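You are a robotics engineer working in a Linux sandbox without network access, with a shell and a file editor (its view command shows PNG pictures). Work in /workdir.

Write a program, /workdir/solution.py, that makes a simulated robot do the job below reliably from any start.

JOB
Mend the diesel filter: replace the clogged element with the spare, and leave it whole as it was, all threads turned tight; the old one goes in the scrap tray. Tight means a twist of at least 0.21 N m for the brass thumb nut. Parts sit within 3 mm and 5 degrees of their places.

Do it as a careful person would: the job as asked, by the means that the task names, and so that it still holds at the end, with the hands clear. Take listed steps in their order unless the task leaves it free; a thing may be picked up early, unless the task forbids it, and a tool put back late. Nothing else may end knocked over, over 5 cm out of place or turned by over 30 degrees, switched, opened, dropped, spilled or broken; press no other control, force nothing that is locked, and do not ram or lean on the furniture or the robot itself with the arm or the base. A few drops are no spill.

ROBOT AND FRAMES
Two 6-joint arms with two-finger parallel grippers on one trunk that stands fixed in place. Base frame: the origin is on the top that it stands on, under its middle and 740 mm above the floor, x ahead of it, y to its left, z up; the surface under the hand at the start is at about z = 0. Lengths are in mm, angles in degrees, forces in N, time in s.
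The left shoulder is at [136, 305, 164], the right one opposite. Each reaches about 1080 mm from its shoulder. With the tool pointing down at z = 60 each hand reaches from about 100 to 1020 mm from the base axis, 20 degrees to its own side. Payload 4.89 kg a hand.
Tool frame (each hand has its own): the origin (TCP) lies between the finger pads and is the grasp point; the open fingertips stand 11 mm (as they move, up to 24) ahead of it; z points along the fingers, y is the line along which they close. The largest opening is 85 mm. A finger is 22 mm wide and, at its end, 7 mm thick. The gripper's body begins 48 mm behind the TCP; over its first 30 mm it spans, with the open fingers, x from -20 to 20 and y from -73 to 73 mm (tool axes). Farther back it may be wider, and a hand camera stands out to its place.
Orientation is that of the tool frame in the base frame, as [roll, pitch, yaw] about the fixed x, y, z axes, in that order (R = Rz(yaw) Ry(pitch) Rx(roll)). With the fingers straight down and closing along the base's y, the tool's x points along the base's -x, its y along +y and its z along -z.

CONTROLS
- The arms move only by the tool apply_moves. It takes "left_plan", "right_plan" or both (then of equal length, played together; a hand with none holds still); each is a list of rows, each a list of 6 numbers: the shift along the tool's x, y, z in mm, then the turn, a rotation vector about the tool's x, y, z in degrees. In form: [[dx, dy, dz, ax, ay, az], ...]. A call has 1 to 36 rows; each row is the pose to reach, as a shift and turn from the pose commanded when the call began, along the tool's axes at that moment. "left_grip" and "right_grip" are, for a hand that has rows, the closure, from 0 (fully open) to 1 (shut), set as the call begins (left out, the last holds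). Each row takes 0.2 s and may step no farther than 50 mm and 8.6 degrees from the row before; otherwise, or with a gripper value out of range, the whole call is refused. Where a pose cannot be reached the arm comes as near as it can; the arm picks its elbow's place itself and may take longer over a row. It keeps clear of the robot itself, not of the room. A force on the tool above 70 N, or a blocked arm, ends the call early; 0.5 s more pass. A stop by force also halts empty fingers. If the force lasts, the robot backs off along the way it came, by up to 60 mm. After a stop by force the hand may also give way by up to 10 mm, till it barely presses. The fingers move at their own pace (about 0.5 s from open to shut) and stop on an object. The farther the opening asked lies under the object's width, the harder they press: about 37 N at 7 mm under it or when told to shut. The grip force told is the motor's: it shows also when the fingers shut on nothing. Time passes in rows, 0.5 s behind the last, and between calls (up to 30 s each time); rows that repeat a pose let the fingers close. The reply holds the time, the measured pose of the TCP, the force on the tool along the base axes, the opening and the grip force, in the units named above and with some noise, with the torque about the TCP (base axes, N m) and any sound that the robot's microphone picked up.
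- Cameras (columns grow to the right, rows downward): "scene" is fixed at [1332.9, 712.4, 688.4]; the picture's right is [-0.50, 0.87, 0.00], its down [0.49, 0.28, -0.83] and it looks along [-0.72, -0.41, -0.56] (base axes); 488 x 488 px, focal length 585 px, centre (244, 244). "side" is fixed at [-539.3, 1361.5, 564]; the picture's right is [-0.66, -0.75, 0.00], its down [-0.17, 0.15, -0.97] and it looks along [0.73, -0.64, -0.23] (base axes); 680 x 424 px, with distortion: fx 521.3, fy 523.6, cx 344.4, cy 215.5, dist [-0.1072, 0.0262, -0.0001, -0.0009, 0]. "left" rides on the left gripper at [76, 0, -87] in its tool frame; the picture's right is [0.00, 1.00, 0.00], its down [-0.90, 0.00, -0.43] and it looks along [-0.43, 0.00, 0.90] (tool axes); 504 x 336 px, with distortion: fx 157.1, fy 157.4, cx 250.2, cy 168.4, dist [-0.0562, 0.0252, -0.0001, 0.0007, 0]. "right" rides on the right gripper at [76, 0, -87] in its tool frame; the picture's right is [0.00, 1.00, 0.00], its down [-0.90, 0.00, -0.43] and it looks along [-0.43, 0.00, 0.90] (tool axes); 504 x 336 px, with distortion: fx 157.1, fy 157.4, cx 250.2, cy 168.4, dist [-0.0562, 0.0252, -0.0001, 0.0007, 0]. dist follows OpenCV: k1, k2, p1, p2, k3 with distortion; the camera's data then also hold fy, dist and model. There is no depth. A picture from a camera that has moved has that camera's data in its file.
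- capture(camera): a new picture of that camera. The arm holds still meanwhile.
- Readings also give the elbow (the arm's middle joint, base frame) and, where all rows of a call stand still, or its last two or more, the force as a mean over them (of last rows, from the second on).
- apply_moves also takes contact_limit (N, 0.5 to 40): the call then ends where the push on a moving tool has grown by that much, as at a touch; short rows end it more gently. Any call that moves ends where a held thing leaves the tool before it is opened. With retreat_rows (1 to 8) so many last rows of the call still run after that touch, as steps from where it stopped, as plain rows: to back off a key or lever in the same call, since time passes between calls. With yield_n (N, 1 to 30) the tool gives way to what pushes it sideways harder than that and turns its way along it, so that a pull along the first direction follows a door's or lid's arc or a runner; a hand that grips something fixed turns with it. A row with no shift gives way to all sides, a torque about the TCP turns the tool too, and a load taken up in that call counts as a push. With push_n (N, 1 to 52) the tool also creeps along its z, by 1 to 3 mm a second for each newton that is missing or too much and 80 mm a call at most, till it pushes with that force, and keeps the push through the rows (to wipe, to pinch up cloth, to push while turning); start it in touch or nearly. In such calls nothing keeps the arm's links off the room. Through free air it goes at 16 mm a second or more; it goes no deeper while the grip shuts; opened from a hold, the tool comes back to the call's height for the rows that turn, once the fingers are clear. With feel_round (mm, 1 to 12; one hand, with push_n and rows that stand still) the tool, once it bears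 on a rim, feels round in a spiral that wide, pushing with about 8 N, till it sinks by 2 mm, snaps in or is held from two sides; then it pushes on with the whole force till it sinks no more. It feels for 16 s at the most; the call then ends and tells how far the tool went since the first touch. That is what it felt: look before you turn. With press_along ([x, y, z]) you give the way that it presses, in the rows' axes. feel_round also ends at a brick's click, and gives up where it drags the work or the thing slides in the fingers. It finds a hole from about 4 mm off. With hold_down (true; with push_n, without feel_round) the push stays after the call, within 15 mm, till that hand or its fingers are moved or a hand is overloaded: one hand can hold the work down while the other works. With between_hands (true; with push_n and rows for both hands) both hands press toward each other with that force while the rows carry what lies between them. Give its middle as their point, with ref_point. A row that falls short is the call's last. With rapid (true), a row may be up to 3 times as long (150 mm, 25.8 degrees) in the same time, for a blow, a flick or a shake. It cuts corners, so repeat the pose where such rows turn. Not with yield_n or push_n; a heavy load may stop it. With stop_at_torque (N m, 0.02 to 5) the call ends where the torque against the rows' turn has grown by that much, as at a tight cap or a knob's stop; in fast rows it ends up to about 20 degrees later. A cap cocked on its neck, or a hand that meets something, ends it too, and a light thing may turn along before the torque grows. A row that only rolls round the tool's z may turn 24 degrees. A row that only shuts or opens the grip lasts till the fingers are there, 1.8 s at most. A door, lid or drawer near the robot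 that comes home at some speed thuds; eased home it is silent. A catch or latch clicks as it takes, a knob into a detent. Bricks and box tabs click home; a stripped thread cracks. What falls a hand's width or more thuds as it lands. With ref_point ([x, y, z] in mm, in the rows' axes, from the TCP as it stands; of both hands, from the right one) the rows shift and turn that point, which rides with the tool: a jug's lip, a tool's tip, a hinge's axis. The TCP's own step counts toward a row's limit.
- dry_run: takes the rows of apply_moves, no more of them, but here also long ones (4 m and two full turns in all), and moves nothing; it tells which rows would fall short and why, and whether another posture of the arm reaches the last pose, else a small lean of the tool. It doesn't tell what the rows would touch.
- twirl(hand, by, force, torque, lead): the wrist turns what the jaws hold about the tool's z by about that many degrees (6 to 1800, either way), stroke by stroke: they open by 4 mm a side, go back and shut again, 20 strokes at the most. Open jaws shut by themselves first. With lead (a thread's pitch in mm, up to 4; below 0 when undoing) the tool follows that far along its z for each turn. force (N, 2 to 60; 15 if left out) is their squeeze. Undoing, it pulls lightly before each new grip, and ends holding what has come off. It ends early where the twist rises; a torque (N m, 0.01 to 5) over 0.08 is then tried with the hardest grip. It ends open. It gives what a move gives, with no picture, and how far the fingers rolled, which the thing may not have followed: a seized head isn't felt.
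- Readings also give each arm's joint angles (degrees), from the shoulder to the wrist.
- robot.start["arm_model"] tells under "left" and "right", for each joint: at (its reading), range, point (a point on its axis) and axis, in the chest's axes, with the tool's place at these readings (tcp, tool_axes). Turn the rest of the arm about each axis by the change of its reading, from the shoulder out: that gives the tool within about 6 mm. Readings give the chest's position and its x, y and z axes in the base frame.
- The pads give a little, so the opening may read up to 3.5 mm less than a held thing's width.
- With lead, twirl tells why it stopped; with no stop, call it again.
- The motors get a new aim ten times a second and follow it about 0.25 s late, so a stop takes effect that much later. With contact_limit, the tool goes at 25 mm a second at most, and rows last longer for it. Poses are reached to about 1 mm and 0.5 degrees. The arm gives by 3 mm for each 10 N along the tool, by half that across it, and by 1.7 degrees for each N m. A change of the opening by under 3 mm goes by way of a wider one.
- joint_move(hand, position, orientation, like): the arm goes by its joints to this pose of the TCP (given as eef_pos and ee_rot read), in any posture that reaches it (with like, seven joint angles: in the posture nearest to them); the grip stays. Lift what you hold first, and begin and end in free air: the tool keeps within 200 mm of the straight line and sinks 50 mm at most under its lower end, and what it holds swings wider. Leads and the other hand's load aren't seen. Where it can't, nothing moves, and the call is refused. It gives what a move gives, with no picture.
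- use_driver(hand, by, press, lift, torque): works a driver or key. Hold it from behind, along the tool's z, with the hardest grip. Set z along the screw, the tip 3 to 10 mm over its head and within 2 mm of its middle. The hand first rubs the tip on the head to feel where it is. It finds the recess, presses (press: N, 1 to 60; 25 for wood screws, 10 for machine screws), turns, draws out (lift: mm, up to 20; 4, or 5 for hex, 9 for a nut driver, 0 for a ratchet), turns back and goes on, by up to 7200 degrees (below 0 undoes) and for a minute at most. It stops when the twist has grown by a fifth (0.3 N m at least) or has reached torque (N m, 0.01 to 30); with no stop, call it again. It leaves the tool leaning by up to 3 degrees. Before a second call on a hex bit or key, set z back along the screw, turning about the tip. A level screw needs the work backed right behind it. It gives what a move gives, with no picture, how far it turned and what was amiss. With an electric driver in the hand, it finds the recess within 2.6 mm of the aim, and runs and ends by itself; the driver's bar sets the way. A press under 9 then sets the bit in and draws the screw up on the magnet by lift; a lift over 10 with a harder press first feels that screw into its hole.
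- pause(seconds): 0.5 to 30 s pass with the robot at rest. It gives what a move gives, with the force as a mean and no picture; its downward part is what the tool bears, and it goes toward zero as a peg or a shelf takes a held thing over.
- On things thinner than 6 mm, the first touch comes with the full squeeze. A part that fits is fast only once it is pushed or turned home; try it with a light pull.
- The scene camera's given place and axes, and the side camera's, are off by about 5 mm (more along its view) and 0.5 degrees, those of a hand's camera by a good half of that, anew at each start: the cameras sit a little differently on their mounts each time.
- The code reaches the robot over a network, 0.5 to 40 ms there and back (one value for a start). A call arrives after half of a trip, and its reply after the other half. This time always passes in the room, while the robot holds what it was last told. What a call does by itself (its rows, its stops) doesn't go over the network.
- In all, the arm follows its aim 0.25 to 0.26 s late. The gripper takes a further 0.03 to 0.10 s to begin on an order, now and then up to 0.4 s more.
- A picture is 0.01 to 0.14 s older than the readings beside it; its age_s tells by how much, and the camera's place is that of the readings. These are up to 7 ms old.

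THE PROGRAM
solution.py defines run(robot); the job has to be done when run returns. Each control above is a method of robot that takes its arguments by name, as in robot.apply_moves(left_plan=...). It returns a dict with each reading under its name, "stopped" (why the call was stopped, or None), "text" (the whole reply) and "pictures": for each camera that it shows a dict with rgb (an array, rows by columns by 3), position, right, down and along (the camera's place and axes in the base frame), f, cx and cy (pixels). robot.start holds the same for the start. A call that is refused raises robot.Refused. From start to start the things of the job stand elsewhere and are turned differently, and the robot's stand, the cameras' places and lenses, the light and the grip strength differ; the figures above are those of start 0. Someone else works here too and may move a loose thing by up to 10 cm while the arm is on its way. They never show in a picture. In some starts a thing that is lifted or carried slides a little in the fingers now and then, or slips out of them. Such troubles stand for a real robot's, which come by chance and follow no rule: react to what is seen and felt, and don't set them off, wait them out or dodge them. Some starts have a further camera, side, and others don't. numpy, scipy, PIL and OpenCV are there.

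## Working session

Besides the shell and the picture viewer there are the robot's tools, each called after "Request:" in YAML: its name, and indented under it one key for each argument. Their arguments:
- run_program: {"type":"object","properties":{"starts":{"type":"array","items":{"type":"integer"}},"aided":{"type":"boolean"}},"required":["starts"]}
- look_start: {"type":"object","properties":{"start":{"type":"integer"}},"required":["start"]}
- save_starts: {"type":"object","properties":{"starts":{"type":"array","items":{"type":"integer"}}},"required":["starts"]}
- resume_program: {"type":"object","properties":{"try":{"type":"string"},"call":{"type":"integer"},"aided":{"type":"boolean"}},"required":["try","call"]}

Start 0 reads:
clock: 0.0
left_eef_pos: [462.5, 525.7, 409.4]
left_ee_rot: [-180.0, 0.0, -180.0]
left_ft_force: [-0.1, -0.4, -0.1]
left_ft_torque: [-0.01, 0.02, 0.04]
left_finger_gap: 85.3
left_grip_force: 0.0
left_joint angles: [-33.5, -12.4, 0.0, 91.8, 79.4, 90.0, -33.5]
left_elbow: [-12.3, 365.1, 577.4]
right_eef_pos: [388.2, 13.9, 362.5]
right_ee_rot: [-180.0, 0.0, 180.0]
right_ft_force: [0.1, -0.5, 0.4]
right_ft_torque: [-0.04, 0.02, 0.01]
right_finger_gap: 85.2
right_grip_force: 0.0
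right_joint angles: [38.6, 4.8, 0.0, 82.7, 87.6, 90.0, 38.6]
right_elbow: [82.8, -390.1, 590.0]
chest position: [-0.1, 0.0, 164.1]
chest axes: [[1.0, 0.0, 0.0], [0.0, 1.0, 0.0], [0.0, 0.0, 1.0]]
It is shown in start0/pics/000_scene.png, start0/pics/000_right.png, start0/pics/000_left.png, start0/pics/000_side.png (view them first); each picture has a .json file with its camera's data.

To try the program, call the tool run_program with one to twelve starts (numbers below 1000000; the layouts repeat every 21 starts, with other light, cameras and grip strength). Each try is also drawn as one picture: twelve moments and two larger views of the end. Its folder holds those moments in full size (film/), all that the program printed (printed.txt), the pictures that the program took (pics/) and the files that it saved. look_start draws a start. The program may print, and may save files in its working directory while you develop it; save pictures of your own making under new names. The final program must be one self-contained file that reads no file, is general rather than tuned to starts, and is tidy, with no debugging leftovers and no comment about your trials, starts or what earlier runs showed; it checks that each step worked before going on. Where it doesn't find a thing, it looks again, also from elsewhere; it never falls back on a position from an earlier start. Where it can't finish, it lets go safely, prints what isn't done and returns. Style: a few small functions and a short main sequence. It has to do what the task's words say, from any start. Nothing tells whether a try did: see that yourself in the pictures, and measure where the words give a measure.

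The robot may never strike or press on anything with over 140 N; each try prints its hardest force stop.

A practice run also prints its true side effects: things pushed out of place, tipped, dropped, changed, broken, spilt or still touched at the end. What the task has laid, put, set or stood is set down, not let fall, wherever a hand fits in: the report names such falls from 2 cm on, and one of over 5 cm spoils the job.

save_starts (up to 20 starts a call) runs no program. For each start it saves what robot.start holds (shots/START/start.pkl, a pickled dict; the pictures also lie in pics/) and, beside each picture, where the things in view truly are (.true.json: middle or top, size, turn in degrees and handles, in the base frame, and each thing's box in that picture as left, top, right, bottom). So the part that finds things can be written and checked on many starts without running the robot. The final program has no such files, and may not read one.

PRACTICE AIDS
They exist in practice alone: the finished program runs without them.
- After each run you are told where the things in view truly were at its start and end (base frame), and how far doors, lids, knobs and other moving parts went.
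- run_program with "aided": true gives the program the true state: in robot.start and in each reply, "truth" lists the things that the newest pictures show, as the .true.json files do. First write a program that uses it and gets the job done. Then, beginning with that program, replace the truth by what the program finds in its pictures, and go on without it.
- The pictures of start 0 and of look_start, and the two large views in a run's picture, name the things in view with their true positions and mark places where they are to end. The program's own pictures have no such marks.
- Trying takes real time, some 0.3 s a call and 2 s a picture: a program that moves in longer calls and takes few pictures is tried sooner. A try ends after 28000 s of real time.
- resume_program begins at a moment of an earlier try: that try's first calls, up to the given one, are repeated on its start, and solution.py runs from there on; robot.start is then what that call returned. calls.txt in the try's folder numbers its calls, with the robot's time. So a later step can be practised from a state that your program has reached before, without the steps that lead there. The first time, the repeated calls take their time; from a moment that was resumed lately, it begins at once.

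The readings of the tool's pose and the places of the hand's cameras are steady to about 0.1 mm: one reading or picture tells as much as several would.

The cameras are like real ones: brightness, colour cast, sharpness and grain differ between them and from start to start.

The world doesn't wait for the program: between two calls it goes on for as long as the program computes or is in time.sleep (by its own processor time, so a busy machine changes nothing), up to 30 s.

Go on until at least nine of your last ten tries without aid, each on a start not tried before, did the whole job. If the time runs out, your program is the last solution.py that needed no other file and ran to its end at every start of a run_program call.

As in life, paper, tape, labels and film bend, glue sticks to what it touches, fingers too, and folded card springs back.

```bash
cd /workdir; ls -laR . | head -50; cat start0/pics/*.json
```

```text
.:
total 16
drwxr-xr-x  4 agent agent 4096 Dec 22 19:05 .
drwxr-xr-x 22 root  root  4096 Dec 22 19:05 ..
drwxr-xr-x  2 agent agent 4096 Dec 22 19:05 pics
drwxr-xr-x  3 agent agent 4096 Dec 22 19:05 start0

./pics:
total 8
drwxr-xr-x 2 agent agent 4096 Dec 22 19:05 .
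drwxr-xr-x 4 agent agent 4096 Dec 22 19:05 ..

./start0:
total 12
drwxr-xr-x 3 agent agent 4096 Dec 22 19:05 .
drwxr-xr-x 4 agent agent 4096 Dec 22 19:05 ..
drwxr-xr-x 2 agent agent 4096 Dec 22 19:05 pics

./start0/pics:
total 1384
drwxr-xr-x 2 agent agent   4096 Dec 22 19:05 .
drwxr-xr-x 3 agent agent   4096 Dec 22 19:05 ..
-rw-r--r-- 1 agent agent    270 Jan  1  1970 000_left.json
-rw-r--r-- 1 agent agent 239823 Jan  1  1970 000_left.png
-rw-r--r-- 1 agent agent    272 Jan  1  1970 000_right.json
-rw-r--r-- 1 agent agent 249226 Jan  1  1970 000_right.png
-rw-r--r-- 1 agent agent    195 Jan  1  1970 000_scene.json
-rw-r--r-- 1 agent agent 404720 Jan  1  1970 000_scene.png
-rw-r--r-- 1 agent agent    275 Jan  1  1970 000_side.json
-rw-r--r-- 1 agent agent 494900 Jan  1  1970 000_side.png
{"position": [386.0, 525.3, 497.0], "right": [0.0014, 1.0, -0.001], "down": [0.903, -0.0008, 0.4296], "along": [0.4296, -0.0014, -0.903], "f": 157.1, "cx": 250.2, "cy": 168.4, "fy": 157.4, "dist": [-0.0562, 0.0252, -0.0001, 0.0007, 0], "model": "radial", "age_s": 0.091}{"position": [312.0, 13.7, 448.9], "right": [0.0014, 1.0, -0.0001], "down": [0.9029, -0.0012, 0.4298], "along": [0.4298, -0.0008, -0.9029], "f": 157.1, "cx": 250.2, "cy": 168.4, "fy": 157.4, "dist": [-0.0562, 0.0252, -0.0001, 0.0007, 0], "model": "radial", "age_s": 0.085}{"position": [1332.9, 712.4, 688.4], "right": [-0.4989, 0.8667, 0.0], "down": [0.4859, 0.2797, -0.828], "along": [-0.7176, -0.4131, -0.5607], "f": 585.0, "cx": 244.0, "cy": 244.0, "age_s": 0.064}{"position": [-539.3, 1361.5, 564.0], "right": [-0.6609, -0.7504, 0.0], "down": [-0.1741, 0.1534, -0.9727], "along": [0.73, -0.6429, -0.232], "f": 521.3, "cx": 344.4, "cy": 215.5, "fy": 523.6, "dist": [-0.1072, 0.0262, -0.0001, -0.0009, 0], "model": "radial", "age_s":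 0.091}
```

View /workdir/start0/pics/000_scene.png

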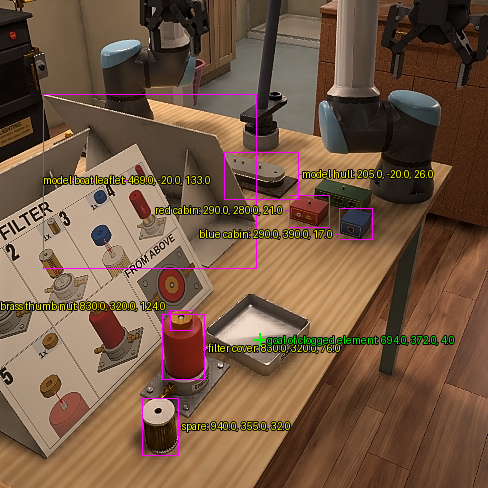

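View /workdir/start0/pics/000_right.png

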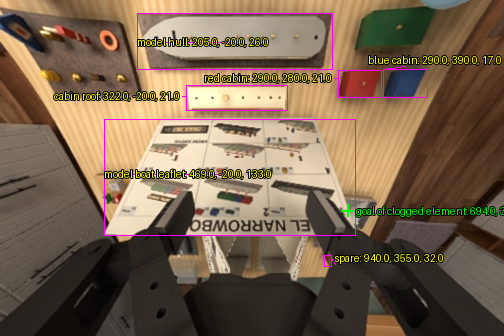

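View /workdir/start0/pics/000_left.png

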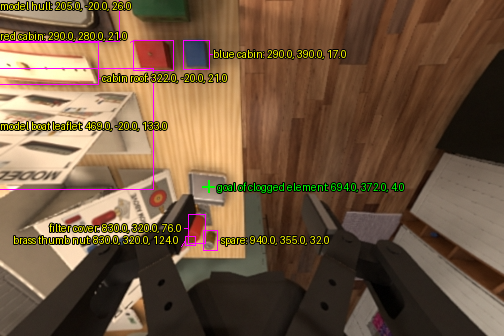

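View /workdir/start0/pics/000_side.png

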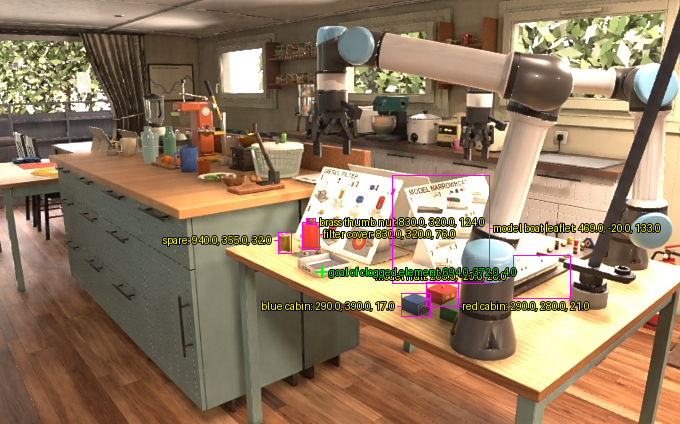

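Request:
save_starts:
  starts: [0,1,2,3,4,5,6,7,8,9,10,11,12,13,14,15,16,17,18,19]

```text
shots/0: start.pkl, pics/000_scene.true.json, pics/000_right.true.json, pics/000_left.true.json, pics/000_side.true.json
shots/1: start.pkl, pics/000_scene.true.json, pics/000_right.true.json, pics/000_left.true.json, pics/000_side.true.json
shots/2: start.pkl, pics/000_scene.true.json, pics/000_right.true.json, pics/000_left.true.json, pics/000_side.true.json
shots/3: start.pkl, pics/000_scene.true.json, pics/000_right.true.json, pics/000_left.true.json, pics/000_side.true.json
shots/4: start.pkl, pics/000_scene.true.json, pics/000_right.true.json, pics/000_left.true.json, pics/000_side.true.json
shots/5: start.pkl, pics/000_scene.true.json, pics/000_right.true.json, pics/000_left.true.json, pics/000_side.true.json
shots/6: start.pkl, pics/000_scene.true.json, pics/000_right.true.json, pics/000_left.true.json, pics/000_side.true.json
shots/7: start.pkl, pics/000_scene.true.json, pics/000_right.true.json, pics/000_left.true.json, pics/000_side.true.json
shots/8: start.pkl, pics/000_scene.true.json, pics/000_right.true.json, pics/000_left.true.json, pics/000_side.true.json
shots/9: start.pkl, pics/000_scene.true.json, pics/000_right.true.json, pics/000_left.true.json, pics/000_side.true.json
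shots/10: start.pkl, pics/000_scene.true.json, pics/000_right.true.json, pics/000_left.true.json, pics/000_side.true.json
shots/11: start.pkl, pics/000_scene.true.json, pics/000_right.true.json, pics/000_left.true.json, pics/000_side.true.json
shots/12: start.pkl, pics/000_scene.true.json, pics/000_right.true.json, pics/000_left.true.json, pics/000_side.true.json
shots/13: start.pkl, pics/000_scene.true.json, pics/000_right.true.json, pics/000_left.true.json, pics/000_side.true.json
shots/14: start.pkl, pics/000_scene.true.json, pics/000_right.true.json, pics/000_left.true.json, pics/000_side.true.json
shots/15: start.pkl, pics/000_scene.true.json, pics/000_right.true.json, pics/000_left.true.json, pics/000_side.true.json
shots/16: start.pkl, pics/000_scene.true.json, pics/000_right.true.json, pics/000_left.true.json, pics/000_side.true.json
shots/17: start.pkl, pics/000_scene.true.json, pics/000_right.true.json, pics/000_left.true.json, pics/000_side.true.json
shots/18: start.pkl, pics/000_scene.true.json, pics/000_right.true.json, pics/000_left.true.json, pics/000_side.true.json
shots/19: start.pkl, pics/000_scene.true.json, pics/000_right.true.json, pics/000_left.true.json, pics/000_side.true.json
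```

```bash
cd /workdir; ls -R shots | head -40; python3 -V; nproc; free -g; pip list 2>/dev/null | head -50
```

```text
shots:
0
1
10
11
12
13
14
15
16
17
18
19
2
3
4
5
6
7
8
9

shots/0:
pics
start.pkl

shots/0/pics:
000_left.json
000_left.png
000_left.true.json
000_right.json
000_right.png
000_right.true.json
000_scene.json
000_scene.png
000_scene.true.json
000_side.json
000_side.png
000_side.true.json

Python 3.13.15
2
               total        used        free      shared  buff/cache   available
Mem:               3           0           3           0           0           3
Swap:              0           0           0
```

Request:
save_starts:
  starts: [20]

```text
shots/20: start.pkl, pics/000_scene.true.json, pics/000_right.true.json, pics/000_left.true.json, pics/000_side.true.json
```

```bash
cd /workdir; cat shots/0/pics/000_scene.true.json; echo; python3 -c "
import pickle
d=pickle.load(open('shots/0/start.pkl','rb'))
for k,v in d.items():
    if k=='pictures':
        for c,p in v.items(): print(c,{a:(b if a!='rgb' else b.shape) for a,b in p.items()})
    else: print(k,repr(v))
import cv2,scipy,numpy;print(cv2.__version__,scipy.__version__,numpy.__version__)
"
```

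```text
{"time_s": 0.0, "things": [{"name": "spare", "centre": [940.0, 355.0, 32.0], "size": [44.0, 44.0, 64.0], "yaw": 54.0, "tilt": 0, "foot_top_z": [0.0, 64.0], "box": [142, 398, 178, 455]}, {"name": "filter cover", "centre": [830.0, 320.0, 76.0], "size": [59.0, 59.0, 81.0], "yaw": -180.0, "tilt": 0, "foot_top_z": [35.0, 116.0], "box": [162, 314, 204, 379]}, {"name": "brass thumb nut", "centre": [830.0, 320.0, 124.0], "size": [32.0, 32.0, 15.0], "yaw": -180.0, "tilt": 0, "foot_top_z": [116.0, 131.0], "box": [170, 310, 193, 330]}, {"name": "scrap tray", "top": [694.0, 372.0, 4.0], "size": [116.0, 116.0], "yaw": -7.0}, {"name": "model boat leaflet", "centre": [469.0, -20.0, 133.0], "size": [420.0, 193.0, 265.0], "yaw": -90.0, "tilt": 0, "foot_top_z": [0.0, 265.0], "box": [43, 94, 256, 268]}, {"name": "cabin roof", "centre": [322.0, -20.0, 21.0], "size": [245.0, 58.0, 17.0], "yaw": -90.0, "tilt": 0, "foot_top_z": [12.0, 29.0]}, {"name": "model hull", "centre": [205.0, -20.0, 26.0], "size": [420.0, 100.0, 51.0], "yaw": -90.0, "tilt": 0, "foot_top_z": [0.0, 51.0], "box": [224, 152, 298, 199]}, {"name": "red cabin", "centre": [290.0, 280.0, 21.0], "size": [70.0, 56.0, 42.0], "yaw": -90.0, "tilt": 0, "foot_top_z": [0.0, 42.0], "box": [289, 195, 329, 227]}, {"name": "blue cabin", "centre": [290.0, 390.0, 17.0], "size": [50.0, 56.0, 34.0], "yaw": -90.0, "tilt": 0, "foot_top_z": [0.0, 34.0], "box": [339, 208, 372, 239]}]}
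stopped None
text 'clock: 0.0\nleft_eef_pos: [462.5, 525.7, 409.4]\nleft_ee_rot: [-180.0, 0.0, -180.0]\nleft_ft_force: [-0.1, -0.4, -0.1]\nleft_ft_torque: [-0.01, 0.02, 0.04]\nleft_finger_gap: 85.3\nleft_grip_force: 0.0\nleft_joint angles: [-33.5, -12.4, 0.0, 91.8, 79.4, 90.0, -33.5]\nleft_elbow: [-12.3, 365.1, 577.4]\nright_eef_pos: [388.2, 13.9, 362.5]\nright_ee_rot: [-180.0, 0.0, 180.0]\nright_ft_force: [0.1, -0.5, 0.4]\nright_ft_torque: [-0.04, 0.02, 0.01]\nright_finger_gap: 85.2\nright_grip_force: 0.0\nright_joint angles: [38.6, 4.8, 0.0, 82.7, 87.6, 90.0, 38.6]\nright_elbow: [82.8, -390.1, 590.0]\nchest position: [-0.1, 0.0, 164.1]\nchest axes: [[1.0, 0.0, 0.0], [0.0, 1.0, 0.0], [0.0, 0.0, 1.0]]'
clock 0.0
left_eef_pos [462.5, 525.7, 409.4]
left_ee_rot [-180.0, 0.0, -180.0]
left_ft_force [-0.1, -0.4, -0.1]
left_ft_torque [-0.01, 0.02, 0.04]
left_finger_gap 85.3
left_grip_force 0.0
left_joint angles [-33.5, -12.4, 0.0, 91.8, 79.4, 90.0, -33.5]
left_elbow [-12.3, 365.1, 577.4]
right_eef_pos [388.2, 13.9, 362.5]
right_ee_rot [-180.0, 0.0, 180.0]
right_ft_force [0.1, -0.5, 0.4]
right_ft_torque [-0.04, 0.02, 0.01]
right_finger_gap 85.2
right_grip_force 0.0
right_joint angles [38.6, 4.8, 0.0, 82.7, 87.6, 90.0, 38.6]
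right_elbow [82.8, -390.1, 590.0]
chest position [-0.1, 0.0, 164.1]
chest axes [[1.0, 0.0, 0.0], [0.0, 1.0, 0.0], [0.0, 0.0, 1.0]]
scene {'position': array([1332.9,  712.4,  688.4]), 'right': array([-0.4989,  0.8667,  0.    ]), 'down': array([ 0.4859,  0.2797, -0.828 ]), 'along': array([-0.7176, -0.4131, -0.5607]), 'f': 585.0, 'cx': 244.0, 'cy': 244.0, 'age_s': 0.064, 'rgb': (488, 488, 3)}
right {'position': array([312. ,  13.7, 448.9]), 'right': array([ 1.4e-03,  1.0e+00, -1.0e-04]), 'down': array([ 0.9029, -0.0012,  0.4298]), 'along': array([ 4.298e-01, -8.000e-04, -9.029e-01]), 'f': 157.1, 'cx': 250.2, 'cy': 168.4, 'fy': 157.4, 'dist': array([-0.0562,  0.0252, -0.0001,  0.0007,  0.    ]), 'model': 'radial', 'age_s': 0.085, 'rgb': (336, 504, 3)}
left {'position': array([386. , 525.3, 497. ]), 'right': array([ 0.0014,  1.    , -0.001 ]), 'down': array([ 9.030e-01, -8.000e-04,  4.296e-01]), 'along': array([ 0.4296, -0.0014, -0.903 ]), 'f': 157.1, 'cx': 250.2, 'cy': 168.4, 'fy': 157.4, 'dist': array([-0.0562,  0.0252, -0.0001,  0.0007,  0.    ]), 'model': 'radial', 'age_s': 0.091, 'rgb': (336, 504, 3)}
side {'position': array([-539.3, 1361.5,  564. ]), 'right': array([-0.6609, -0.7504,  0.    ]), 'down': array([-0.1741,  0.1534, -0.9727]), 'along': array([ 0.73  , -0.6429, -0.232 ]), 'f': 521.3, 'cx': 344.4, 'cy': 215.5, 'fy': 523.6, 'dist': array([-1.072e-01,  2.620e-02, -1.000e-04, -9.000e-04,  0.000e+00]), 'model': 'radial', 'age_s': 0.091, 'rgb': (424, 680, 3)}
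arm_model {'left': {'at': [-33.49, -12.4, 0.0, 91.79, 79.37, 90.0, -33.49], 'range': [[-170.0, 170.0], [-95.0, 112.0], [0.0, 0.0], [2.0, 164.0], [-66.0, 273.0], [-170.0, 170.0], [-175.0, 175.0]], 'point': [[60.0, 420.0, 0.0], [136.1, 304.9, 0.0], [136.1, 304.9, 0.0], [-12.3, 363.8, 415.1], [309.1, 576.4, 487.3], [379.1, 470.5, 487.3], [462.5, 525.6, 387.3]], 'axis': [[0.0, 0.0, -1.0], [-0.5518, 0.834, 0.0], [0.0, 0.0, 0.0], [-0.5518, 0.834, 0.0], [0.5518, -0.834, 0.0], [0.834, 0.5518, -0.0002], [0.0001, 0.0002, 1.0]], 'slides': [False, False, False, False, False, False, False], 'tcp': [462.5, 525.6, 245.3], 'tool_axes': [[-1.0, 0.0, 0.0001], [0.0, 1.0, -0.0002], [-0.0001, -0.0002, -1.0]]}, 'right': {'at': [38.63, 4.8, 0.0, 82.71, 87.55, 90.0, 38.63], 'range': [[-170.0, 170.0], [-95.0, 112.0], [0.0, 0.0], [2.0, 164.0], [-66.0, 273.0], [-170.0, 170.0], [-175.0, 175.0]], 'point': [[60.0, -420.0, 0.0], [-26.2, -312.2, 0.0], [-26.2, -312.2, 0.0], [83.4, -392.3, 423.5], [389.4, -147.8, 440.6], [310.1, -48.6, 440.6], [388.2, 13.9, 340.6]], 'axis': [[0.0, 0.0, 1.0], [-0.6243, 0.7812, 0.0], [0.0, 0.0, 0.0], [-0.6243, 0.7812, 0.0], [0.6243, -0.7812, 0.0], [-0.7812, -0.6243, -0.0007], [0.0005, 0.0005, -1.0]], 'slides': [False, False, False, False, False, False, False], 'tcp': [388.3, 13.9, 198.6], 'tool_axes': [[-1.0, 0.0, -0.0005], [0.0, 1.0, 0.0005], [0.0005, 0.0005, -1.0]]}}
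4.12.0 1.16.1 2.3.5
```

```bash
cd /workdir; python3 -c "
import pickle,json,glob,numpy as np,cv2
ims=[]
for s in range(21):
    d=pickle.load(open(f'shots/{s}/start.pkl','rb'))
    T={}
    for f in glob.glob(f'shots/{s}/pics/*.true.json'):
        for t in json.load(open(f))['things']: T[t['name']]=t
    print('---',s,list(d['pictures']),d['left_eef_pos'],d['right_eef_pos'],d['pictures']['scene']['position'],d['pictures']['scene']['f'],d['pictures']['scene']['rgb'].shape, d['pictures']['left']['rgb'].shape, d['pictures']['left']['f'])
    for n,t in T.items(): print('   ',n,t.get('centre',t.get('top')),t['size'],t['yaw'])
    ims.append(cv2.resize(d['pictures']['scene']['rgb'][:,:,::-1],(488,488)))
while len(ims)<24: ims.append(np.zeros_like(ims[0]))
for k in range(2):
    cv2.imwrite(f'pics/m{k}.png',np.vstack([np.hstack(ims[k*12+r*4:k*12+r*4+4]) for r in range(3)]))
"
```

```text
--- 0 ['scene', 'right', 'left', 'side'] [462.5, 525.7, 409.4] [388.2, 13.9, 362.5] [1332.9  712.4  688.4] 585.0 (488, 488, 3) (336, 504, 3) 157.1
    spare [940.0, 355.0, 32.0] [44.0, 44.0, 64.0] 54.0
    filter cover [830.0, 320.0, 76.0] [59.0, 59.0, 81.0] -180.0
    brass thumb nut [830.0, 320.0, 124.0] [32.0, 32.0, 15.0] -180.0
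    scrap tray [694.0, 372.0, 4.0] [116.0, 116.0] -7.0
    model boat leaflet [469.0, -20.0, 133.0] [420.0, 193.0, 265.0] -90.0
    cabin roof [322.0, -20.0, 21.0] [245.0, 58.0, 17.0] -90.0
    model hull [205.0, -20.0, 26.0] [420.0, 100.0, 51.0] -90.0
    red cabin [290.0, 280.0, 21.0] [70.0, 56.0, 42.0] -90.0
    blue cabin [290.0, 390.0, 17.0] [50.0, 56.0, 34.0] -90.0
--- 1 ['scene', 'right', 'left', 'side'] [454.1, 459.1, 399.3] [473.8, 31.2, 400.1] [1392.3  871.5 1121.2] 670.4 (488, 488, 3) (336, 504, 3) 157.1
    spare [769.0, 415.0, 32.0] [44.0, 44.0, 64.0] -41.0
    filter cover [830.0, 320.0, 76.0] [59.0, 59.0, 81.0] -180.0
    brass thumb nut [830.0, 320.0, 124.0] [32.0, 32.0, 15.0] -180.0
    scrap tray [639.0, 328.0, 4.0] [116.0, 116.0] -16.0
    model boat leaflet [469.0, -20.0, 133.0] [420.0, 193.0, 265.0] -90.0
    cabin roof [322.0, -20.0, 21.0] [245.0, 58.0, 17.0] -90.0
    blue cabin [290.0, 390.0, 17.0] [50.0, 56.0, 34.0] -90.0
--- 2 ['scene', 'right', 'left', 'side'] [542.3, 599.8, 324.9] [388.0, 20.7, 367.0] [1174.9  709.6  933.1] 565.8 (488, 488, 3) (336, 504, 3) 157.1
    spare [827.0, 450.0, 32.0] [44.0, 44.0, 64.0] -113.0
    filter cover [830.0, 320.0, 76.0] [59.0, 59.0, 81.0] -180.0
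    brass thumb nut [830.0, 320.0, 124.0] [32.0, 32.0, 15.0] -180.0
    scrap tray [619.0, 379.0, 15.0] [130.0, 130.0, 30.0] 152.0
    model boat leaflet [469.0, -20.0, 133.0] [420.0, 193.0, 265.0] -90.0
    cabin roof [322.0, -20.0, 21.0] [245.0, 58.0, 17.0] -90.0
    roof rest [322.0, -20.0, 6.0] [162.0, 60.0, 12.0] -90.0
    model hull [205.0, -20.0, 26.0] [420.0, 100.0, 51.0] -90.0
    red cabin [290.0, 280.0, 21.0] [70.0, 56.0, 42.0] -90.0
    blue cabin [290.0, 390.0, 17.0] [50.0, 56.0, 34.0] -90.0
--- 3 ['scene', 'right', 'left', 'side'] [423.8, 488.7, 395.7] [387.3, 26.4, 374.9] [1311.7  750.1  675.6] 579.2 (488, 488, 3) (336, 504, 3) 157.1
    spare [947.0, 318.0, 32.0] [44.0, 44.0, 64.0] 99.0
    filter cover [830.0, 320.0, 76.0] [59.0, 59.0, 81.0] -180.0
    brass thumb nut [830.0, 320.0, 124.0] [32.0, 32.0, 15.0] -180.0
    scrap tray [626.0, 345.0, 4.0] [116.0, 116.0] -5.0
    model boat leaflet [469.0, -20.0, 133.0] [420.0, 193.0, 265.0] -90.0
    cabin roof [322.0, -20.0, 21.0] [245.0, 58.0, 17.0] -90.0
    model hull [205.0, -20.0, 26.0] [420.0, 100.0, 51.0] -90.0
    blue cabin [290.0, 390.0, 17.0] [50.0, 56.0, 34.0] -90.0
    red cabin [290.0, 280.0, 21.0] [70.0, 56.0, 42.0] -90.0
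--- 4 ['scene', 'right', 'left', 'side'] [534.6, 509.0, 328.9] [474.5, 16.1, 416.7] [1166.6  662.6  944.5] 465.5 (488, 488, 3) (336, 504, 3) 157.1
    spare [947.0, 404.0, 32.0] [44.0, 44.0, 64.0] 32.0
    filter cover [830.0, 320.0, 76.0] [59.0, 59.0, 81.0] -180.0
    brass thumb nut [830.0, 320.0, 124.0] [32.0, 32.0, 15.0] -180.0
    scrap tray [661.0, 384.0, 15.0] [130.0, 130.0, 30.0] 146.0
    model boat leaflet [469.0, -20.0, 133.0] [420.0, 193.0, 265.0] -90.0
    blue cabin [290.0, 390.0, 17.0] [50.0, 56.0, 34.0] -90.0
    cabin roof [322.0, -20.0, 21.0] [245.0, 58.0, 17.0] -90.0
    roof rest [322.0, -20.0, 6.0] [162.0, 60.0, 12.0] -90.0
--- 5 ['scene', 'right', 'left', 'side'] [523.9, 556.6, 358.1] [388.5, -8.0, 376.3] [1211.5  657.1  924.9] 510.1 (488, 488, 3) (336, 504, 3) 157.1
    spare [992.0, 305.0, 32.0] [44.0, 44.0, 64.0] 166.0
    filter cover [830.0, 320.0, 76.0] [59.0, 59.0, 81.0] -180.0
    brass thumb nut [830.0, 320.0, 124.0] [32.0, 32.0, 15.0] -180.0
    scrap tray [633.0, 409.0, 15.0] [130.0, 130.0, 30.0] 174.0
    model boat leaflet [469.0, -20.0, 133.0] [420.0, 193.0, 265.0] -90.0
    cabin roof [322.0, -20.0, 21.0] [245.0, 58.0, 17.0] -90.0
    roof rest [322.0, -20.0, 6.0] [162.0, 60.0, 12.0] -90.0
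    model hull [205.0, -20.0, 26.0] [420.0, 100.0, 51.0] -90.0
    blue cabin [290.0, 390.0, 17.0] [50.0, 56.0, 34.0] -90.0
--- 6 ['scene', 'right', 'left', 'side'] [442.8, 565.9, 310.8] [473.3, -34.3, 412.6] [1516.8  922.3 1000.8] 670.4 (488, 488, 3) (336, 504, 3) 157.1
    spare [883.0, 428.0, 32.0] [44.0, 44.0, 64.0] -113.0
    filter cover [830.0, 320.0, 76.0] [59.0, 59.0, 81.0] -180.0
    brass thumb nut [830.0, 320.0, 124.0] [32.0, 32.0, 15.0] -180.0
    scrap tray [653.0, 380.0, 15.0] [130.0, 130.0, 30.0] 168.0
    model boat leaflet [469.0, -20.0, 133.0] [420.0, 193.0, 265.0] -90.0
    blue cabin [290.0, 390.0, 17.0] [50.0, 56.0, 34.0] -90.0
    cabin roof [322.0, -20.0, 21.0] [245.0, 58.0, 17.0] -90.0
    red cabin [290.0, 280.0, 21.0] [70.0, 56.0, 42.0] -90.0
--- 7 ['scene', 'right', 'left', 'side'] [406.1, 477.8, 394.5] [473.9, 24.2, 385.3] [-59.8 890.4 982.5] 580.7 (488, 488, 3) (336, 504, 3) 157.1
    spare [951.0, 391.0, 32.0] [44.0, 44.0, 64.0] -131.0
    filter cover [830.0, 320.0, 76.0] [59.0, 59.0, 81.0] -180.0
    brass thumb nut [830.0, 320.0, 124.0] [32.0, 32.0, 15.0] -180.0
    scrap tray [634.0, 333.0, 4.0] [116.0, 116.0] 2.0
    model boat leaflet [469.0, -20.0, 133.0] [420.0, 193.0, 265.0] -90.0
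    cabin roof [322.0, -20.0, 21.0] [245.0, 58.0, 17.0] -90.0
    blue cabin [290.0, 390.0, 17.0] [50.0, 56.0, 34.0] -90.0
    red cabin [290.0, 280.0, 21.0] [70.0, 56.0, 42.0] -90.0
--- 8 ['scene', 'right', 'left', 'side'] [468.1, 391.6, 330.6] [388.1, -15.4, 382.2] [1122.5  632.3  971.5] 420.8 (488, 488, 3) (336, 504, 3) 157.1
    spare [1022.0, 339.0, 32.0] [44.0, 44.0, 64.0] -104.0
    filter cover [830.0, 320.0, 76.0] [59.0, 59.0, 81.0] -180.0
    brass thumb nut [830.0, 320.0, 124.0] [32.0, 32.0, 15.0] -180.0
    scrap tray [624.0, 331.0, 15.0] [130.0, 130.0, 30.0] 172.0
    model boat leaflet [469.0, -20.0, 133.0] [420.0, 193.0, 265.0] -90.0
    blue cabin [290.0, 390.0, 17.0] [50.0, 56.0, 34.0] -90.0
    cabin roof [322.0, -20.0, 21.0] [245.0, 58.0, 17.0] -90.0
    red cabin [290.0, 280.0, 21.0] [70.0, 56.0, 42.0] -90.0
    roof rest [322.0, -20.0, 6.0] [162.0, 60.0, 12.0] -90.0
    model hull [205.0, -20.0, 26.0] [420.0, 100.0, 51.0] -90.0
--- 9 ['scene', 'right', 'left', 'side'] [407.7, 385.6, 409.1] [388.4, 10.4, 378.2] [1319.4  636.8  804.9] 531.0 (488, 488, 3) (336, 504, 3) 157.1
    spare [954.0, 388.0, 32.0] [44.0, 44.0, 64.0] 12.0
    filter cover [830.0, 320.0, 76.0] [59.0, 59.0, 81.0] -180.0
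    brass thumb nut [830.0, 320.0, 124.0] [32.0, 32.0, 15.0] -180.0
    scrap tray [653.0, 360.0, 4.0] [116.0, 116.0] 10.0
    model boat leaflet [469.0, -20.0, 133.0] [420.0, 193.0, 265.0] -90.0
    cabin roof [322.0, -20.0, 21.0] [245.0, 58.0, 17.0] -90.0
    model hull [205.0, -20.0, 26.0] [420.0, 100.0, 51.0] -90.0
    blue cabin [290.0, 390.0, 17.0] [50.0, 56.0, 34.0] -90.0
    red cabin [290.0, 280.0, 21.0] [70.0, 56.0, 42.0] -90.0
--- 10 ['scene', 'right', 'left', 'side'] [519.0, 549.0, 369.3] [474.5, -15.2, 393.9] [1487.9  622.   648.7] 574.6 (488, 488, 3) (336, 504, 3) 157.1
    spare [1024.0, 336.0, 32.0] [44.0, 44.0, 64.0] -31.0
    filter cover [830.0, 320.0, 76.0] [59.0, 59.0, 81.0] -180.0
    brass thumb nut [830.0, 320.0, 124.0] [32.0, 32.0, 15.0] -180.0
    scrap tray [615.0, 350.0, 15.0] [130.0, 130.0, 30.0] -163.0
    model boat leaflet [469.0, -20.0, 133.0] [420.0, 193.0, 265.0] -90.0
    cabin roof [322.0, -20.0, 21.0] [245.0, 58.0, 17.0] -90.0
    roof rest [322.0, -20.0, 6.0] [162.0, 60.0, 12.0] -90.0
    blue cabin [290.0, 390.0, 17.0] [50.0, 56.0, 34.0] -90.0
--- 11 ['scene', 'right', 'left', 'side'] [520.7, 459.2, 397.3] [473.1, -36.5, 397.3] [1306.   816.1  656.8] 587.6 (488, 488, 3) (336, 504, 3) 157.1
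    spare [969.0, 344.0, 32.0] [44.0, 44.0, 64.0] -80.0
    filter cover [830.0, 320.0, 76.0] [59.0, 59.0, 81.0] -180.0
    brass thumb nut [830.0, 320.0, 124.0] [32.0, 32.0, 15.0] -180.0
    scrap tray [642.0, 354.0, 15.0] [130.0, 130.0, 30.0] 170.0
    model boat leaflet [469.0, -20.0, 133.0] [420.0, 193.0, 265.0] -90.0
    cabin roof [322.0, -20.0, 21.0] [245.0, 58.0, 17.0] -90.0
--- 12 ['scene', 'right', 'left', 'side'] [568.1, 498.6, 390.6] [474.4, -18.8, 407.8] [1346.1  332.8  903. ] 496.6 (488, 488, 3) (336, 504, 3) 157.1
    spare [990.0, 375.0, 32.0] [44.0, 44.0, 64.0] 41.0
    filter cover [830.0, 320.0, 76.0] [59.0, 59.0, 81.0] -180.0
    brass thumb nut [830.0, 320.0, 124.0] [32.0, 32.0, 15.0] -180.0
    scrap tray [620.0, 378.0, 15.0] [130.0, 130.0, 30.0] 160.0
    model boat leaflet [469.0, -20.0, 133.0] [420.0, 193.0, 265.0] -90.0
    cabin roof [322.0, -20.0, 21.0] [245.0, 58.0, 17.0] -90.0
    roof rest [322.0, -20.0, 6.0] [162.0, 60.0, 12.0] -90.0
--- 13 ['scene', 'right', 'left', 'side'] [562.1, 574.0, 332.5] [560.7, -29.9, 330.4] [1331.6  708.   763.4] 574.1 (488, 488, 3) (336, 504, 3) 157.1
    spare [1025.0, 357.0, 32.0] [44.0, 44.0, 64.0] -125.0
    filter cover [830.0, 320.0, 76.0] [59.0, 59.0, 81.0] -180.0
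    brass thumb nut [830.0, 320.0, 124.0] [32.0, 32.0, 15.0] -180.0
    scrap tray [623.0, 355.0, 15.0] [130.0, 130.0, 30.0] 179.0
    model boat leaflet [469.0, -20.0, 133.0] [420.0, 193.0, 265.0] -90.0
    fuse box leaflet [820.0, -81.0, 133.0] [420.0, 193.0, 265.0] 0.0
    large orange fuse [624.0, -265.0, 23.0] [10.0, 29.0, 34.0] -90.0
    cabin roof [322.0, -20.0, 21.0] [245.0, 58.0, 17.0] -90.0
    roof rest [322.0, -20.0, 6.0] [162.0, 60.0, 12.0] -90.0
    large blue fuse [624.0, -305.0, 23.0] [10.0, 29.0, 34.0] -90.0
    diesel filter leaflet [865.0, 134.0, 133.0] [420.0, 193.0, 265.0] 179.0
--- 14 ['scene', 'right', 'left', 'side'] [513.9, 505.6, 309.4] [388.5, -7.9, 383.1] [1269.   690.4  846.9] 557.7 (488, 488, 3) (336, 504, 3) 157.1
    spare [894.0, 406.0, 32.0] [44.0, 44.0, 64.0] 158.0
    filter cover [830.0, 320.0, 76.0] [59.0, 59.0, 81.0] -180.0
    brass thumb nut [830.0, 320.0, 124.0] [32.0, 32.0, 15.0] -180.0
    scrap tray [671.0, 380.0, 15.0] [130.0, 130.0, 30.0] 173.0
    model boat leaflet [469.0, -20.0, 133.0] [420.0, 193.0, 265.0] -90.0
    cabin roof [322.0, -20.0, 21.0] [245.0, 58.0, 17.0] -90.0
    roof rest [322.0, -20.0, 6.0] [162.0, 60.0, 12.0] -90.0
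    blue cabin [290.0, 390.0, 17.0] [50.0, 56.0, 34.0] -90.0
    model hull [205.0, -20.0, 26.0] [420.0, 100.0, 51.0] -90.0
    red cabin [290.0, 280.0, 21.0] [70.0, 56.0, 42.0] -90.0
--- 15 ['scene', 'right', 'left', 'side'] [453.9, 576.4, 416.5] [386.2, 40.8, 417.5] [1111.5  663.4  963.8] 494.8 (488, 488, 3) (336, 504, 3) 157.1
    spare [859.0, 431.0, 32.0] [44.0, 44.0, 64.0] -94.0
    filter cover [830.0, 320.0, 76.0] [59.0, 59.0, 81.0] -180.0
    brass thumb nut [830.0, 320.0, 124.0] [32.0, 32.0, 15.0] -180.0
    scrap tray [686.0, 367.0, 4.0] [116.0, 116.0] 8.0
    model boat leaflet [469.0, -20.0, 133.0] [420.0, 193.0, 265.0] -90.0
    cabin roof [322.0, -20.0, 21.0] [245.0, 58.0, 17.0] -90.0
    model hull [205.0, -20.0, 26.0] [420.0, 100.0, 51.0] -90.0
--- 16 ['scene', 'right', 'left', 'side'] [431.0, 433.4, 401.6] [561.4, 11.3, 320.3] [1259.2  626.   770.4] 554.1 (488, 488, 3) (336, 504, 3) 157.1
    spare [912.0, 416.0, 32.0] [44.0, 44.0, 64.0] 147.0
    filter cover [830.0, 320.0, 76.0] [59.0, 59.0, 81.0] -180.0
    brass thumb nut [830.0, 320.0, 124.0] [32.0, 32.0, 15.0] -180.0
    scrap tray [673.0, 383.0, 4.0] [116.0, 116.0] -19.0
    model boat leaflet [469.0, -20.0, 133.0] [420.0, 193.0, 265.0] -90.0
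    fuse box leaflet [820.0, -81.0, 133.0] [420.0, 193.0, 265.0] 0.0
    diesel filter leaflet [820.0, 144.0, 133.0] [420.0, 193.0, 265.0] -180.0
    cabin roof [322.0, -20.0, 21.0] [245.0, 58.0, 17.0] -90.0
    roof rest [322.0, -20.0, 6.0] [162.0, 60.0, 12.0] -90.0
    large orange fuse [624.0, -265.0, 23.0] [10.0, 29.0, 34.0] -90.0
    blue cabin [290.0, 390.0, 17.0] [50.0, 56.0, 34.0] -90.0
    large blue fuse [624.0, -305.0, 23.0] [10.0, 29.0, 34.0] -90.0
    red cabin [290.0, 280.0, 21.0] [70.0, 56.0, 42.0] -90.0
--- 17 ['scene', 'right', 'left', 'side'] [551.4, 589.8, 340.1] [557.3, -66.1, 367.2] [1269.2  771.2  736.4] 547.7 (488, 488, 3) (336, 504, 3) 157.1
    spare [953.0, 277.0, 32.0] [44.0, 44.0, 64.0] 83.0
    filter cover [830.0, 320.0, 76.0] [59.0, 59.0, 81.0] -180.0
    brass thumb nut [830.0, 320.0, 124.0] [32.0, 32.0, 15.0] -180.0
    scrap tray [680.0, 366.0, 15.0] [130.0, 130.0, 30.0] 151.0
    model boat leaflet [469.0, -20.0, 133.0] [420.0, 193.0, 265.0] -90.0
    fuse box leaflet [820.0, -81.0, 133.0] [420.0, 193.0, 265.0] 0.0
    large orange fuse [624.0, -265.0, 23.0] [10.0, 29.0, 34.0] -90.0
    large blue fuse [624.0, -305.0, 23.0] [10.0, 29.0, 34.0] -90.0
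    black relay [570.0, -320.0, 26.0] [28.0, 28.0, 37.0] 0.0
    cabin roof [322.0, -20.0, 21.0] [245.0, 58.0, 17.0] -90.0
    roof rest [322.0, -20.0, 6.0] [162.0, 60.0, 12.0] -90.0
--- 18 ['scene', 'right', 'left', 'side'] [434.0, 407.2, 359.2] [386.0, 43.9, 384.0] [1215.3  818.2  814.8] 591.2 (488, 488, 3) (336, 504, 3) 157.1
    spare [842.0, 442.0, 32.0] [44.0, 44.0, 64.0] 116.0
    filter cover [830.0, 320.0, 76.0] [59.0, 59.0, 81.0] -180.0
    brass thumb nut [830.0, 320.0, 124.0] [32.0, 32.0, 15.0] -180.0
    scrap tray [625.0, 338.0, 15.0] [130.0, 130.0, 30.0] 161.0
    model boat leaflet [469.0, -20.0, 133.0] [420.0, 193.0, 265.0] -90.0
    blue cabin [290.0, 390.0, 17.0] [50.0, 56.0, 34.0] -90.0
    cabin roof [322.0, -20.0, 21.0] [245.0, 58.0, 17.0] -90.0
    roof rest [322.0, -20.0, 6.0] [162.0, 60.0, 12.0] -90.0
    red cabin [290.0, 280.0, 21.0] [70.0, 56.0, 42.0] -90.0
    model hull [205.0, -20.0, 26.0] [420.0, 100.0, 51.0] -90.0
--- 19 ['scene', 'right', 'left', 'side'] [413.7, 378.7, 406.1] [388.5, 6.5, 366.8] [168.5 890.3 744.1] 525.1 (488, 488, 3) (336, 504, 3) 157.1
    spare [908.0, 428.0, 32.0] [44.0, 44.0, 64.0] -100.0
    filter cover [830.0, 320.0, 76.0] [59.0, 59.0, 81.0] -180.0
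    brass thumb nut [830.0, 320.0, 124.0] [32.0, 32.0, 15.0] -180.0
    scrap tray [676.0, 387.0, 4.0] [116.0, 116.0] -24.0
    model boat leaflet [469.0, -20.0, 133.0] [420.0, 193.0, 265.0] -90.0
    cabin roof [322.0, -20.0, 21.0] [245.0, 58.0, 17.0] -90.0
    model hull [205.0, -20.0, 26.0] [420.0, 100.0, 51.0] -90.0
    blue cabin [290.0, 390.0, 17.0] [50.0, 56.0, 34.0] -90.0
    red cabin [290.0, 280.0, 21.0] [70.0, 56.0, 42.0] -90.0
--- 20 ['scene', 'right', 'left', 'side'] [528.0, 510.2, 376.8] [472.1, -49.8, 384.7] [1534.9  812.6 1068. ] 670.4 (488, 488, 3) (336, 504, 3) 157.1
    spare [996.0, 389.0, 32.0] [44.0, 44.0, 64.0] 56.0
    filter cover [830.0, 320.0, 76.0] [59.0, 59.0, 81.0] -180.0
    brass thumb nut [830.0, 320.0, 124.0] [32.0, 32.0, 15.0] -180.0
    scrap tray [613.0, 348.0, 15.0] [130.0, 130.0, 30.0] -175.0
    model boat leaflet [469.0, -20.0, 133.0] [420.0, 193.0, 265.0] -90.0
    cabin roof [322.0, -20.0, 21.0] [245.0, 58.0, 17.0] -90.0
    roof rest [322.0, -20.0, 6.0] [162.0, 60.0, 12.0] -90.0
    large orange fuse [624.0, -265.0, 23.0] [10.0, 29.0, 34.0] -90.0
    blue cabin [290.0, 390.0, 17.0] [50.0, 56.0, 34.0] -90.0
```

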